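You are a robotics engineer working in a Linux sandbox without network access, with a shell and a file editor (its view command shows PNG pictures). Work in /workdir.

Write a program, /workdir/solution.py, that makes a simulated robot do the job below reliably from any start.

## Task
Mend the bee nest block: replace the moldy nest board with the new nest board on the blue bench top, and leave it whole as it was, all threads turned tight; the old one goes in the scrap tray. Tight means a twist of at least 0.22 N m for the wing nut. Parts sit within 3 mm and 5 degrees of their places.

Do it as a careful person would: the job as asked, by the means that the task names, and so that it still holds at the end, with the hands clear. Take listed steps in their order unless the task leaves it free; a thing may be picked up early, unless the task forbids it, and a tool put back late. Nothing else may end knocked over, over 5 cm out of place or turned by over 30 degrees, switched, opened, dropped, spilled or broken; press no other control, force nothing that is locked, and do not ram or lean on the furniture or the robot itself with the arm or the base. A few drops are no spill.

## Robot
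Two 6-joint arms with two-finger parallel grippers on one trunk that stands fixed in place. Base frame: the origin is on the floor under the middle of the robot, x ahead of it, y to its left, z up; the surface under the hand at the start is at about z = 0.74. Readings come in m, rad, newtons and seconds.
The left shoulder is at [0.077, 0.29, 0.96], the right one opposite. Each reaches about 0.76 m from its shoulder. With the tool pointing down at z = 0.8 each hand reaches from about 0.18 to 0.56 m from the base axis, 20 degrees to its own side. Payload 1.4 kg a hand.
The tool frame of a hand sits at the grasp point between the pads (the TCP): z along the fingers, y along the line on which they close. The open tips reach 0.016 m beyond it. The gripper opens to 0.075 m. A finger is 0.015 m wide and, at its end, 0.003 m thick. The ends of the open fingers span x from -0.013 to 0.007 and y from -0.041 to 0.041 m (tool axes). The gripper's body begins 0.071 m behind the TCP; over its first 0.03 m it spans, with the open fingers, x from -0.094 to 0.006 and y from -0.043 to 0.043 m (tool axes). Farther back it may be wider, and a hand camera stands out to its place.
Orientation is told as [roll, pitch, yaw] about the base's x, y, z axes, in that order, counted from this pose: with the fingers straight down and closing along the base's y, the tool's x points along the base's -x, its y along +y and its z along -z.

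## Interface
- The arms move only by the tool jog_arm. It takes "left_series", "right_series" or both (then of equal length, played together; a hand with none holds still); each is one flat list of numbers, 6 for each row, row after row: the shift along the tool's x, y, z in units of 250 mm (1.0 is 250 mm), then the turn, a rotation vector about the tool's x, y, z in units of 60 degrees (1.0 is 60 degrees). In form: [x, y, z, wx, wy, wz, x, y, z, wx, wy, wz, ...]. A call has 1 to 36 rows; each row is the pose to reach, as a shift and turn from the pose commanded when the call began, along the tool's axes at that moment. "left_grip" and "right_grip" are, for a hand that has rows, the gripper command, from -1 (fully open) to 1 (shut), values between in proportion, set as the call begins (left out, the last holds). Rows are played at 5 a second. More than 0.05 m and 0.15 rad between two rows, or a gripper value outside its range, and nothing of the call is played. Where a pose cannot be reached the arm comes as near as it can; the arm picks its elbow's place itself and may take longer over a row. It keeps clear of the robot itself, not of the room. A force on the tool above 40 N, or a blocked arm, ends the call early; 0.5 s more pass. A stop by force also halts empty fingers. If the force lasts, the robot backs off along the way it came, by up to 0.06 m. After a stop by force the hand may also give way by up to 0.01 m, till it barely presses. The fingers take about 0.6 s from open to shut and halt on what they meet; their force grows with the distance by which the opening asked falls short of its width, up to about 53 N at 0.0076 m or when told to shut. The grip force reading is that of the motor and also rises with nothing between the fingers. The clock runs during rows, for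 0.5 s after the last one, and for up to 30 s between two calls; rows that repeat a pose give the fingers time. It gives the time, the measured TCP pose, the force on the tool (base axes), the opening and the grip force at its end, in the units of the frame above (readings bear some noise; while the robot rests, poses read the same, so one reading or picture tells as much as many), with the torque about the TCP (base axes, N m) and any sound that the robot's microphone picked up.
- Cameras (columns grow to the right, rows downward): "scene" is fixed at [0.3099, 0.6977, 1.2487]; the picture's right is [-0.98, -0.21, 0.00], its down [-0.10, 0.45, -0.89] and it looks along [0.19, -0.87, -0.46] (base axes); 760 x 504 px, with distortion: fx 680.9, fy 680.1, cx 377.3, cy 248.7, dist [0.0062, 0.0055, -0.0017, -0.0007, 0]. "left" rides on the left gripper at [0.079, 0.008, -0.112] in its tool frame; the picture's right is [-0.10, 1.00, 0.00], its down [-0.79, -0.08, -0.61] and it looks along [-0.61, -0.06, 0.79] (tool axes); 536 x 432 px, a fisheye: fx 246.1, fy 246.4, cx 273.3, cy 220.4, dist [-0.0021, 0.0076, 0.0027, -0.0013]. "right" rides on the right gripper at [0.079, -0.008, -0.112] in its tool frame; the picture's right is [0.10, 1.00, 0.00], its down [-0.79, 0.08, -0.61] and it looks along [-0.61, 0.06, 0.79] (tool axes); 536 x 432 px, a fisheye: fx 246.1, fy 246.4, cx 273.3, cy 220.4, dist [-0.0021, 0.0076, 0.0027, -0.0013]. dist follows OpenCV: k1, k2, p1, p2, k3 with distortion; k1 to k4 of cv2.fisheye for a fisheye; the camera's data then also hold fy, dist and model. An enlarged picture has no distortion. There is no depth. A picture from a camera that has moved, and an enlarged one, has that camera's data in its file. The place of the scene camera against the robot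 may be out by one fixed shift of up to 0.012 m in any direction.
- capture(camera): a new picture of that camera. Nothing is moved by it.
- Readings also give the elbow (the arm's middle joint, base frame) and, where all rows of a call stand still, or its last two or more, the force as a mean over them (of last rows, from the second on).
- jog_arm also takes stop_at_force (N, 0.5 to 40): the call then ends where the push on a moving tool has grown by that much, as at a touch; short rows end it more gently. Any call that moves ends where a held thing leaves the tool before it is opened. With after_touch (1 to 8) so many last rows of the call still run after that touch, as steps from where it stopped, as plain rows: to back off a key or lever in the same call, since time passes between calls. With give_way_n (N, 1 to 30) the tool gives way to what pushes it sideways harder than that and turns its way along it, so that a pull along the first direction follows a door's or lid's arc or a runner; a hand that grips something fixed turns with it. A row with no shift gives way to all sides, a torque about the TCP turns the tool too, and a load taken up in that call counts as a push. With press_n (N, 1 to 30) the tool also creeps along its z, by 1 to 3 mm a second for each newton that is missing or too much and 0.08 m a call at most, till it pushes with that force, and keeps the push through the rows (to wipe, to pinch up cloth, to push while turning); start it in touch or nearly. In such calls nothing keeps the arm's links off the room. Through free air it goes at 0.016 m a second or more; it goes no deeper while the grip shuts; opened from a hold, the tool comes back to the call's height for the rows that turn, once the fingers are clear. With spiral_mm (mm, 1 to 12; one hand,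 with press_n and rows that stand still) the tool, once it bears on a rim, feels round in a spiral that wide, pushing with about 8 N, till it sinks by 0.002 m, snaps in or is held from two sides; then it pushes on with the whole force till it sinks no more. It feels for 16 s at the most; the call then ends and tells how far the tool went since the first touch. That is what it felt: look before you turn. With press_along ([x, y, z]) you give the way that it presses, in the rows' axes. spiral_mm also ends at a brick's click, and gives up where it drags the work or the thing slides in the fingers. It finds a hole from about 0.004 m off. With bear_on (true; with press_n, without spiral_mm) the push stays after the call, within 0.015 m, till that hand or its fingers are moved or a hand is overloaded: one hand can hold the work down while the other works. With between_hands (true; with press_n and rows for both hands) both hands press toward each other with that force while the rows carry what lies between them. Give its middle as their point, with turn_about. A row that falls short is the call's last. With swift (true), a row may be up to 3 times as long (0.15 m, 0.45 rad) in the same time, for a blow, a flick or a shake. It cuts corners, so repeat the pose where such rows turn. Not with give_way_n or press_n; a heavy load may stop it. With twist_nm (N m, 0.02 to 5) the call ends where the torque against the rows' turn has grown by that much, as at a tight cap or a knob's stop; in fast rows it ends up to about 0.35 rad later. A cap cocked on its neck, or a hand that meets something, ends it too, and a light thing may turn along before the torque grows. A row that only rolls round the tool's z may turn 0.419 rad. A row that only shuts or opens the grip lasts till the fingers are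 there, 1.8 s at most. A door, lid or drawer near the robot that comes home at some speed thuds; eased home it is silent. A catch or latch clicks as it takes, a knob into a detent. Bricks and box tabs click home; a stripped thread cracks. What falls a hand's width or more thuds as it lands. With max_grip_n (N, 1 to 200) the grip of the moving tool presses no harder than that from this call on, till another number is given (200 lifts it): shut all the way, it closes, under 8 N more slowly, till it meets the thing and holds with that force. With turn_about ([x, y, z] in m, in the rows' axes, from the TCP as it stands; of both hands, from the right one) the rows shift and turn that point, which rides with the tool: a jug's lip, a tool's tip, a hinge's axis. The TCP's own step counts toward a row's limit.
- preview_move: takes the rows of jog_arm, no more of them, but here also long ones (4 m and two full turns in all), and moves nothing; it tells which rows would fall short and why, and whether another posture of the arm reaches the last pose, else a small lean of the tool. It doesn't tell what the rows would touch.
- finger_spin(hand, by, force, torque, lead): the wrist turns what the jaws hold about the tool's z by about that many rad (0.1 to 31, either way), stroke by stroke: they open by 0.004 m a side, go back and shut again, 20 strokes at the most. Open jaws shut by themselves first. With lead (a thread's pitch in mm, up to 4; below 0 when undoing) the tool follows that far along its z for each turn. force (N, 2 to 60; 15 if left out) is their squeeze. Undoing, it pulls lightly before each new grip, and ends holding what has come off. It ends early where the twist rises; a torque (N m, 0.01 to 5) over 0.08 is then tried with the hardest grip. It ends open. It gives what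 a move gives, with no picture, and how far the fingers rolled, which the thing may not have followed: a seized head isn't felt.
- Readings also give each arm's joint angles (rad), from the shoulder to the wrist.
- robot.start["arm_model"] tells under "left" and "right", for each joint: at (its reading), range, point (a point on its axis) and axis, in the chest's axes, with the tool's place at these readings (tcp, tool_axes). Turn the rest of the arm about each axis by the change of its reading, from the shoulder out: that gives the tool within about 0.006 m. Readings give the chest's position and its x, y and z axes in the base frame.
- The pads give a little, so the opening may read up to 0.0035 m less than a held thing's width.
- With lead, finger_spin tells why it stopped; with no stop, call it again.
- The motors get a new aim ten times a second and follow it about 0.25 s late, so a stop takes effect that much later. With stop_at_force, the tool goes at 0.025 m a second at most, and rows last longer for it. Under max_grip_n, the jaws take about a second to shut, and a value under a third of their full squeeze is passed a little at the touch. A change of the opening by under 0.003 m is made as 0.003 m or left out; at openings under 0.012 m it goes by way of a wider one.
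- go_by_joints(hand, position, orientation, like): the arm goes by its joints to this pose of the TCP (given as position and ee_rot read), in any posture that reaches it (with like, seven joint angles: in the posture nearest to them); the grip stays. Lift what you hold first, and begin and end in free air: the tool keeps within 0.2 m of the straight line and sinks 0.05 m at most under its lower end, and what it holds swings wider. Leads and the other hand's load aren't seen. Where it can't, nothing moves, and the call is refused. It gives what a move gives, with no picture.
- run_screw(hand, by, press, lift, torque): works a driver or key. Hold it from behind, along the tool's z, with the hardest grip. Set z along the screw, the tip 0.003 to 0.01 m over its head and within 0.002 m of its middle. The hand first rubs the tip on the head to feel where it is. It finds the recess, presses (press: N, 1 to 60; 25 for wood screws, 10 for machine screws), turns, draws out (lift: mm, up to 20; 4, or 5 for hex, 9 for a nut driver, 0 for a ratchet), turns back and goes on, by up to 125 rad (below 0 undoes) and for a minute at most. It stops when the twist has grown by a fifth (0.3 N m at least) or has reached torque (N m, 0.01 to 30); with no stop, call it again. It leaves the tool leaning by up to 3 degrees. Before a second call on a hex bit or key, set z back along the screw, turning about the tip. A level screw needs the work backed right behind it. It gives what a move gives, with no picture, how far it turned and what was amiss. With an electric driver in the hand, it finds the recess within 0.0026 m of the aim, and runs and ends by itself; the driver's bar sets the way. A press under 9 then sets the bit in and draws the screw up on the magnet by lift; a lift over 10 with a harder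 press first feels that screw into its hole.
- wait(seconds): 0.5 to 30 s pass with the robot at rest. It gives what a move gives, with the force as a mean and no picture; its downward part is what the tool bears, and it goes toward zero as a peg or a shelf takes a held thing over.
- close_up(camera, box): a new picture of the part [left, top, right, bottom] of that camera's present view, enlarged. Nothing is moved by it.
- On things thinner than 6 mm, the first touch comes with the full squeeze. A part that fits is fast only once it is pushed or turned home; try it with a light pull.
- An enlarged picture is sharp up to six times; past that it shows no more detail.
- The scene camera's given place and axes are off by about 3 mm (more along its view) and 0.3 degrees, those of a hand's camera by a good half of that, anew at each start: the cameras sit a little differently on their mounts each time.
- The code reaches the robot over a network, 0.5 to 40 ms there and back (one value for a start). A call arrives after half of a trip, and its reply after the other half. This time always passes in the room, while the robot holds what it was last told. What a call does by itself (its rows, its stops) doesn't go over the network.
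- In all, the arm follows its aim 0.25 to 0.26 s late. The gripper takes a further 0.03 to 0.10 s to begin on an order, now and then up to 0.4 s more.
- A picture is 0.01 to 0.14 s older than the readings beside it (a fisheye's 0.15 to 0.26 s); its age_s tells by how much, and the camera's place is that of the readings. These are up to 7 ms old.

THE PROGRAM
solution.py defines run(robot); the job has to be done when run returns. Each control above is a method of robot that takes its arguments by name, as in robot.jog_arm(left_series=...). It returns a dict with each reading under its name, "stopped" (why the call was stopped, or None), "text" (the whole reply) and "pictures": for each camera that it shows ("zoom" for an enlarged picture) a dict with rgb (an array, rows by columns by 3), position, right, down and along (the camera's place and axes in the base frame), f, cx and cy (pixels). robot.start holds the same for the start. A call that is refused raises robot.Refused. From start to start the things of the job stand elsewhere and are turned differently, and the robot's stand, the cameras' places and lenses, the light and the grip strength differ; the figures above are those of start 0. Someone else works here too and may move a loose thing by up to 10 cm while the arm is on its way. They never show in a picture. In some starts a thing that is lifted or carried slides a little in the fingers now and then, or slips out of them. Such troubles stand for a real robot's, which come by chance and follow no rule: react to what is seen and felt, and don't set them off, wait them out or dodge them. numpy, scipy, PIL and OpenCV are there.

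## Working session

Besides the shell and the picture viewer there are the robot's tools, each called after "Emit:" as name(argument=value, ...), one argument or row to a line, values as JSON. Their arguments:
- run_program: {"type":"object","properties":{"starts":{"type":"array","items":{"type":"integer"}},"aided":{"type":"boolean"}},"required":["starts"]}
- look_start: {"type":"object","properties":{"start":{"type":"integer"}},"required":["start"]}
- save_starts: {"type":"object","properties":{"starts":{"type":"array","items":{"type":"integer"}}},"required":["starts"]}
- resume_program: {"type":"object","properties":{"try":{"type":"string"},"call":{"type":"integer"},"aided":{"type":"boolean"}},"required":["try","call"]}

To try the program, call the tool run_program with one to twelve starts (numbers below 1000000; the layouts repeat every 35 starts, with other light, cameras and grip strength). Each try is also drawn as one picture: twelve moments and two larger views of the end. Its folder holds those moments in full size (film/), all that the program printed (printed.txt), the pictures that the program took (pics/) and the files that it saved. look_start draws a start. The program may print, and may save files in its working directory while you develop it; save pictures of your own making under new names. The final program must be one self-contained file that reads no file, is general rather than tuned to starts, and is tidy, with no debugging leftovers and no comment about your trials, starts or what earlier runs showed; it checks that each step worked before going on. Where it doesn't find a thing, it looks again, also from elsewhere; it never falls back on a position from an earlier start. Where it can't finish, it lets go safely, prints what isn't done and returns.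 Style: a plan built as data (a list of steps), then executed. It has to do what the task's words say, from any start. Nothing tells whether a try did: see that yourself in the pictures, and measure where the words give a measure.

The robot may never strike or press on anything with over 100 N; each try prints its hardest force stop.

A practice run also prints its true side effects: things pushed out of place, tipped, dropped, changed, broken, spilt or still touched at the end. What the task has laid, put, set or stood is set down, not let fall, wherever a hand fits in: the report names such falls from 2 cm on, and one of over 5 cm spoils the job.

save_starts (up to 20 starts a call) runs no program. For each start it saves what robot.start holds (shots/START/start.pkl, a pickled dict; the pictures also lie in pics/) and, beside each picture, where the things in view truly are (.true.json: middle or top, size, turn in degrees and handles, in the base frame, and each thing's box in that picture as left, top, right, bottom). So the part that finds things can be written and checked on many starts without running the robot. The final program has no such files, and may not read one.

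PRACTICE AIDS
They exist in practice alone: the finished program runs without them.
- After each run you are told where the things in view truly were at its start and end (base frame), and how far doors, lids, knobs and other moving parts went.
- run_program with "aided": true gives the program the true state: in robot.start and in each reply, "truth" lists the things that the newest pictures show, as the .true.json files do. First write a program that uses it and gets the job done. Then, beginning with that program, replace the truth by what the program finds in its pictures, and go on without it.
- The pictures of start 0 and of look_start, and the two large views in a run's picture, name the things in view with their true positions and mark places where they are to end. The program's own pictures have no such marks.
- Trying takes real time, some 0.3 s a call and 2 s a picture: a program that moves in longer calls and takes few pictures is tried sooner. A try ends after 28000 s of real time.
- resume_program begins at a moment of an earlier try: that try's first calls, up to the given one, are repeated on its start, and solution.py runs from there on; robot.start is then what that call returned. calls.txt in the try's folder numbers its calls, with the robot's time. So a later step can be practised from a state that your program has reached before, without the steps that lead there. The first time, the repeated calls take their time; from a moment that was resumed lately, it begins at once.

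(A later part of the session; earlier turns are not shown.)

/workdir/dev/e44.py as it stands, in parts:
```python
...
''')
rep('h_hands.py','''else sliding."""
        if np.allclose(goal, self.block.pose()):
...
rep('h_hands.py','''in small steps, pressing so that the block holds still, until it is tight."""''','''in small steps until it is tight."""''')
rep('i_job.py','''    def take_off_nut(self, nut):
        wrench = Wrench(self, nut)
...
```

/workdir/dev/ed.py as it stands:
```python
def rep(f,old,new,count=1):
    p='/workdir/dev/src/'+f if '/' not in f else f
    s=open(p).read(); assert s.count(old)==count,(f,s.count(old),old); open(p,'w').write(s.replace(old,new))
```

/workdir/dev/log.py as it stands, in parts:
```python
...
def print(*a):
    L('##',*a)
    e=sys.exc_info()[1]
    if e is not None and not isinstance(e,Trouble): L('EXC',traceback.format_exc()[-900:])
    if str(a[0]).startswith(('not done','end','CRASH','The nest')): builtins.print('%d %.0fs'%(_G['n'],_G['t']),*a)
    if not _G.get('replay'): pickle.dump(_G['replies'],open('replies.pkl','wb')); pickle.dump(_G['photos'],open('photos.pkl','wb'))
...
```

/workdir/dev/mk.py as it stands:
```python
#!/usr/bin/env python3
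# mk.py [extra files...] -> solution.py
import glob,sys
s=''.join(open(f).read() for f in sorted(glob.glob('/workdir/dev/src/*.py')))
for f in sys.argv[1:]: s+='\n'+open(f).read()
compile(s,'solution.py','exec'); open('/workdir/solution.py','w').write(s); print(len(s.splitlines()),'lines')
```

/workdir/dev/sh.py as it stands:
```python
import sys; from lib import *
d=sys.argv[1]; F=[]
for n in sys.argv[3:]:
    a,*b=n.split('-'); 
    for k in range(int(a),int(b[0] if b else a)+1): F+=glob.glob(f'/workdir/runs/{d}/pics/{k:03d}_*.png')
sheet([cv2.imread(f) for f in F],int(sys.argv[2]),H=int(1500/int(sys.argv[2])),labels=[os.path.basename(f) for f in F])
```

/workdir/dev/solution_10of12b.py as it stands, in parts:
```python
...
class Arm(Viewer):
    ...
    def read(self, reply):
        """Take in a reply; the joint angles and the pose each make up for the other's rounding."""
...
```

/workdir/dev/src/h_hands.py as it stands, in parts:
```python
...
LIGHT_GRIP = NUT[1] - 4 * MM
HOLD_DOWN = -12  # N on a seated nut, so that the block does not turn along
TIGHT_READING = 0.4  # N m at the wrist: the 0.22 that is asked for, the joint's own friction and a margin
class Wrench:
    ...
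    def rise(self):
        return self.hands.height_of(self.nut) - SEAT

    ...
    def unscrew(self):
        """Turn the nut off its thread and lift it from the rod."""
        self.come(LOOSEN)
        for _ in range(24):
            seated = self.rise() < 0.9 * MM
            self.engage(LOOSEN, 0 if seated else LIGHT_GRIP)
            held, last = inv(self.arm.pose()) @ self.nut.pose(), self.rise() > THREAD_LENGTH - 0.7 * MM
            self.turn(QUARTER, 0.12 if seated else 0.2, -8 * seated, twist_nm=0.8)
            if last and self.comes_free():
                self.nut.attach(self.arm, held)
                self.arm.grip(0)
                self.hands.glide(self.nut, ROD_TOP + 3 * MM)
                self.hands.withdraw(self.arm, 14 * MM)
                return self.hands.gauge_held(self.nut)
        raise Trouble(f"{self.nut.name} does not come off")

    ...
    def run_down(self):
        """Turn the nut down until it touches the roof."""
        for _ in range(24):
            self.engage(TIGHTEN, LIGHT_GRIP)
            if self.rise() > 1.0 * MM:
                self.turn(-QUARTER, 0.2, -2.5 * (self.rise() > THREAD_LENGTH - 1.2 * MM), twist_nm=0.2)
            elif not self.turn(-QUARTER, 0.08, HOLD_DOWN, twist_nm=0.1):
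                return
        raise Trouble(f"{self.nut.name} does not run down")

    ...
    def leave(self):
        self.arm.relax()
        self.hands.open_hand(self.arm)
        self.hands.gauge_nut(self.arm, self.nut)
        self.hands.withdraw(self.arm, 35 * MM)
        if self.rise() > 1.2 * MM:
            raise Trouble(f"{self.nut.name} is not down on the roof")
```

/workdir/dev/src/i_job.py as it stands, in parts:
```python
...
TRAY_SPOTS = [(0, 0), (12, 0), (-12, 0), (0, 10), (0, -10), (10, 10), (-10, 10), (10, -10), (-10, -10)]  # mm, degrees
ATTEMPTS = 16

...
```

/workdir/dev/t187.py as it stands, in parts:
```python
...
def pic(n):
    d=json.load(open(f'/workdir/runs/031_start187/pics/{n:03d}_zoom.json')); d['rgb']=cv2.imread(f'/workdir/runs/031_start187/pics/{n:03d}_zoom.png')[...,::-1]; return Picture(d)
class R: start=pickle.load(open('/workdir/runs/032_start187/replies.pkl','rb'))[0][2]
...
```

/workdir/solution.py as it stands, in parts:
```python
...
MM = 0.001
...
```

View /workdir/dev/v.png

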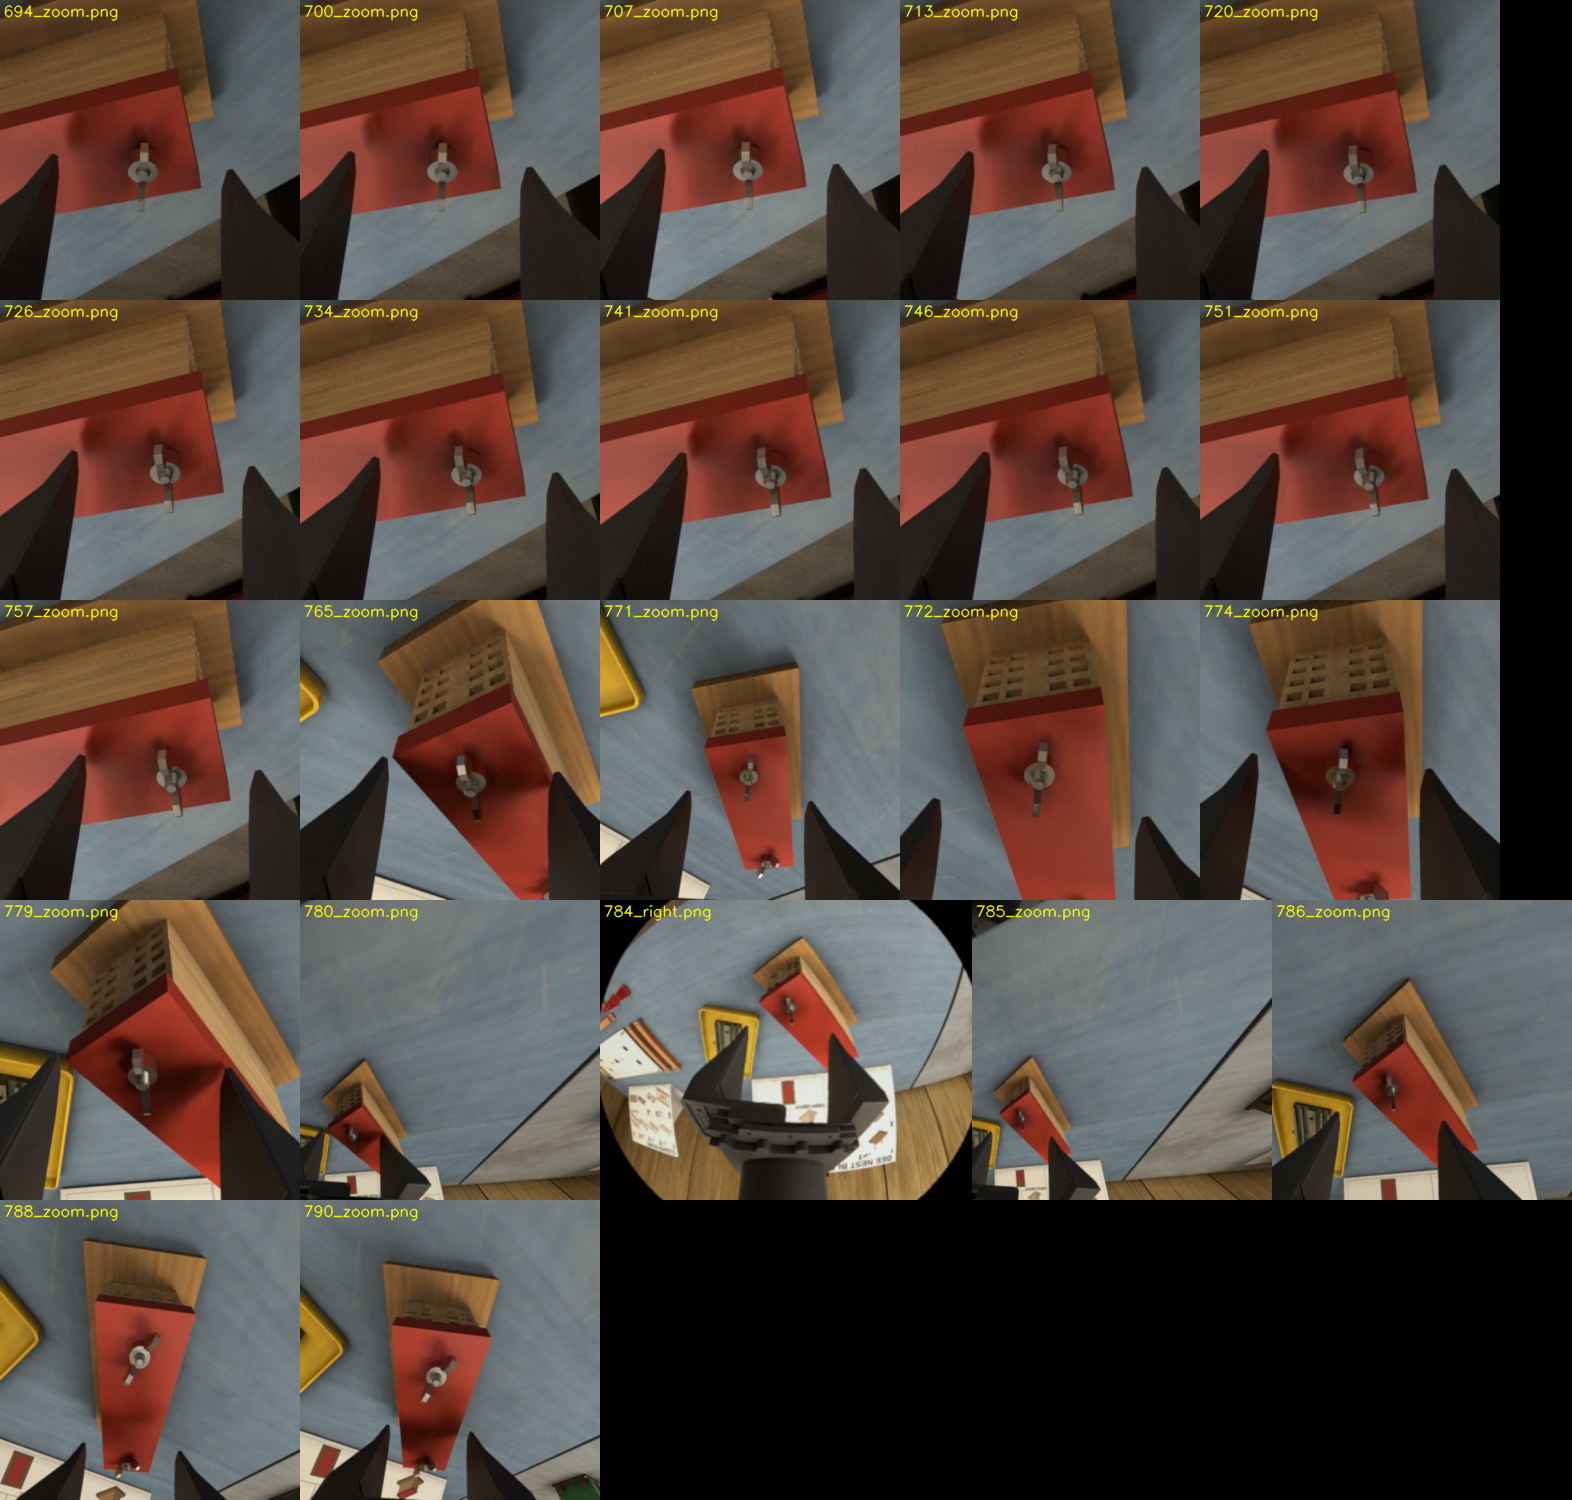

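```bash
cd /workdir/dev; cat > an11.py <<'E'
import glob,re,numpy as np
V=[];F=[]
for f in sorted(glob.glob('/workdir/runs/0[234]*_*/log.txt')):
    t=open(f).read(); run=f.split('/')[-2]
    first=re.search(r'nut rise (\S+).*\n(?:(?!.*nut rise).*\n)*?.*turn \S+ -> ',t)
    if first: F.append(float(first[1]))
    k=t.find('done: screw wing nut 2 on') if 'spin' not in t else 0
    if k<0: continue
    V+=[(float(v),run) for v in re.findall(r'nut rise (\S+)',t[k:])]
v=np.array([a for a,_ in V]); print(len(v),np.percentile(v,[0,1,5,25,50,75,95,99,100]).round(2)); print(sorted(V)[-8:])
print(len(F),np.percentile(F,[0,5,50,95,100]))
E
python3 an11.py; grep -n "trying" ../runs/04[2345]_*/printed.txt | grep -i "nut" | grep -v "043_start224" | cut -c9-150
```

```text
276 [-0.61 -0.46 -0.23  0.06  0.24  0.46  0.81  1.07  1.37]
[(1.0, '044_start224'), (1.01, '023_start57'), (1.02, '044_start0'), (1.02, '044_start9'), (1.03, '023_start89'), (1.2, '044_start9'), (1.25, '044_start9'), (1.37, '044_start9')]
74 [0.03   0.1395 0.445  0.878  1.03  ]
042_start214/printed.txt:16:trying to screw wing nut 2 on: wing nut 2 is not where it was
042_start215/printed.txt:5:trying to take off wing nut 1: the fingers missed wing nut 1
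042_start217/printed.txt:19:trying to screw wing nut 1 on: wing nut 1 is not where it was
042_start217/printed.txt:20:trying to screw wing nut 1 on: wing nut 1 is not where it was
042_start220/printed.txt:6:trying to take off wing nut 2: the right arm stopped short: stopped in row 32 (right hand): the held thing left the
043_start233/printed.txt:5:trying to take off wing nut 1: the left arm stopped short: stopped in row 16 (left hand): the held thing left the t
045_start236/printed.txt:18:trying to screw wing nut 2 on: wing nut 2 is not where it was
045_start236/printed.txt:19:trying to screw wing nut 2 on: the fingers missed wing nut 2
045_start236/printed.txt:20:trying to screw wing nut 2 on: the right arm stopped short: stopped in row 5 (right hand): the held thing left the
045_start236/printed.txt:21:trying to screw wing nut 2 on: the fingers missed wing nut 2
045_start236/printed.txt:22:trying to screw wing nut 2 on: wing nut 2 is not where it was
045_start236/printed.txt:23:trying to screw wing nut 2 on: wing nut 2 is not where it was
045_start236/printed.txt:24:trying to screw wing nut 2 on: the fingers missed wing nut 2
045_start236/printed.txt:25:trying to screw wing nut 2 on: the fingers missed wing nut 2
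045_start243/printed.txt:15:trying to screw wing nut 1 on: wing nut 1 is not where it was
045_start245/printed.txt:16:trying to screw wing nut 2 on: wing nut 2 is not down on the roof
045_start245/printed.txt:17:trying to screw wing nut 2 on: the block is not where it was
```

```bash
cd /workdir/dev; grep -n "go_by_joints\|capture" ../runs/045_start236/calls.txt | awk '{printf "%s:%s:%s ",$1,$2,substr($4,1,3)}' | sed 's/[0-9]*:\([0-9]*:\)/\1/g'; echo; ls ../runs/045_start236/pics | grep png | awk -F_ '$1>750' | sort -n | tr '\n' ' ' | sed 's/_zoom.png//g' | cut -c1-1800
```

```text
1:0.8:go_ 3:5.1:go_ 5:6.8:cap 11:12.0:cap 15:18.1:cap 19:21.8:cap 22:26.2:cap 258:479.2:go_ 262:483.3:cap 393:671.9:go_ 397:677.8:cap 650:1071.8:go_ 662:1090.7:cap 679:1103.0:cap 696:1114.7:cap 714:1136.4:cap 731:1148.4:cap 748:1159.3:cap 765:1171.8:cap 782:1195.0:go_ 786:1201.2:cap 826:1275.5:cap 855:1316.5:cap 872:1329.1:cap 900:1372.7:cap 917:1385.9:cap 933:1407.7:cap 949:1428.7:cap 966:1441.2:cap 983:1453.5:cap 1152:1745.5:go_ 1312:1992.3:cap 
752_right.png 753 754 755 756 757 759 761 763 770_right.png 771 772 773 774 775 776 777 778 779 780 781 782 783 784 785 787_right.png 788 789 790 791 792 793 794 795 796 797 798 799 800 801 802 804_right.png 805 806 807 808 809 810 811 812 813 814 815 816 817 818 821_left.png 822 823 825 826 827 830 832 834 843_right.png 844 845 846 849 850 852 854 869 872 874 876 884_right.png 885 886 887 888 889 891 893 895 907 909 910 914_right.png 915 916 917 918 919 920 921 922 923 924 925 926 927 928 929 931_right.png 932 933 934 936 938 940 952 954 955 959_right.png 960 961 963 964 965 966 967 968 969 970 971 972 973 974 975 977_right.png 978 979 980 982 984 986 993_right.png 994 995 996 998 1000 1002 1009_right.png 1010 1011 1012 1013 1014 1015 1016 1017 1018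 1019 1020 1021 1022 1023 1024 1026_right.png 1027 1028 1029 1030 1031 1032 1033 1034 1036 1037 1038 1039 1040 1041 1042 1044_right.png 1045 1046 1047 1048 1049 1051 1053 1055 1066 1067 1069 1071 1073 1084 1086 1089 1091 1094 1096 1097 1104 1105 1125 1126 1141 1146 1154 1160 1166 1174 1180 1186 1191 1198 1206 1212 1219 1223 1224 1226 1247 1259 1262 1263 1265 1293 1296 1297 1299 1316 1319 1320 1322 1333 1336 1339 1341 1343 1354 1357 1360 1362 1364 1373 1376 1379_right.png 1380 1381 1382 
```

```bash
cd /workdir/dev; python3 sh.py 045_start236 7 700 702 704 705 707 708 752 759 761 763 770 785 787 821 825 827 830 832 834 843 846 849 850 852 854 869 872 874 876 884 889 891 893 895 907 909 910 914 929 931 934 936 938 940 952 954 955 959 977 980 982 984 986 993 998 1000 1002 1009 1044 1049 1051 1053 1055; python3 -c "
import cv2; i=cv2.imread('v.png'); print(i.shape); cv2.imwrite('v.png',cv2.resize(i,None,fx=.9,fy=.9,interpolation=cv2.INTER_AREA))"
```

```text
(1926, 1651, 3)
```

View /workdir/dev/v.png

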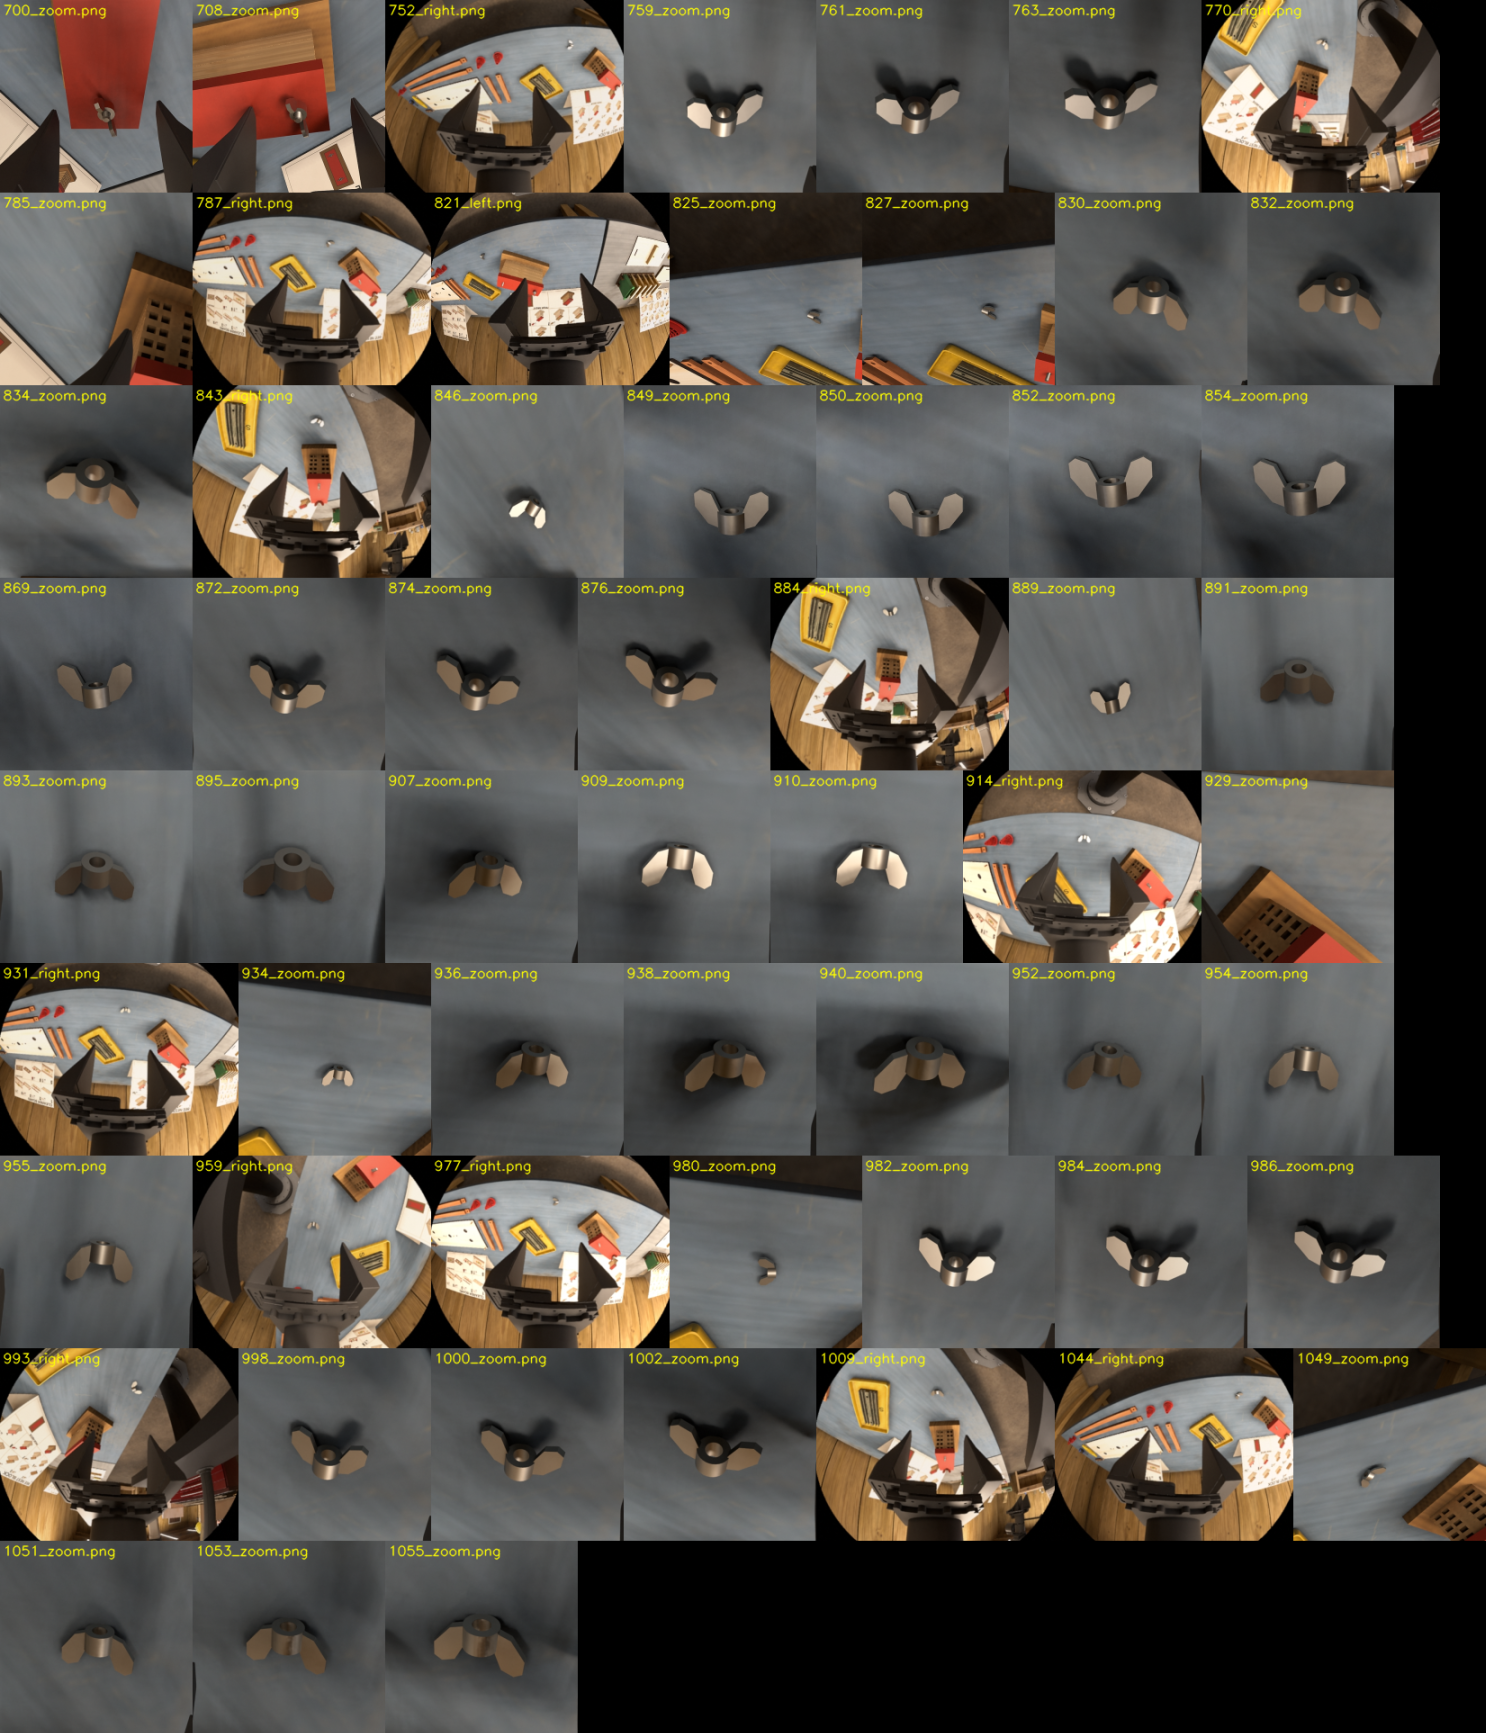

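```bash
cd /workdir/dev; cat > e45.py <<'E'
from ed import rep
rep('h_hands.py','''HOLD_DOWN = -12''','''NEAR_SEAT = 1.7 * MM  # a nut that shows no higher than this may be touching the roof
HOLD_DOWN = -12''')
rep('h_hands.py','seated = self.rise() < 0.9 * MM','seated = self.rise() < NEAR_SEAT')
rep('h_hands.py','if self.rise() > 1.0 * MM:','if self.rise() > NEAR_SEAT:')
rep('h_hands.py','if self.rise() > 1.2 * MM:','if self.rise() > NEAR_SEAT:')
rep('i_job.py','ATTEMPTS = 16','ATTEMPTS = 24')
E
python3 e45.py; python3 mk.py; awk 'length>120' src/*.py; diff solution_v11.py ../solution.py; cp ../solution.py solution_v12.py; cp -r src src_bak12
```

```text
2201 lines
1780a1781
> NEAR_SEAT = 1.7 * MM  # a nut that shows no higher than this may be touching the roof
1863c1864
<             seated = self.rise() < 0.9 * MM
---
>             seated = self.rise() < NEAR_SEAT
1887c1888
<             if self.rise() > 1.0 * MM:
---
>             if self.rise() > NEAR_SEAT:
1911c1912
<         if self.rise() > 1.2 * MM:
---
>         if self.rise() > NEAR_SEAT:
1919c1920
< ATTEMPTS = 16
---
> ATTEMPTS = 24
```

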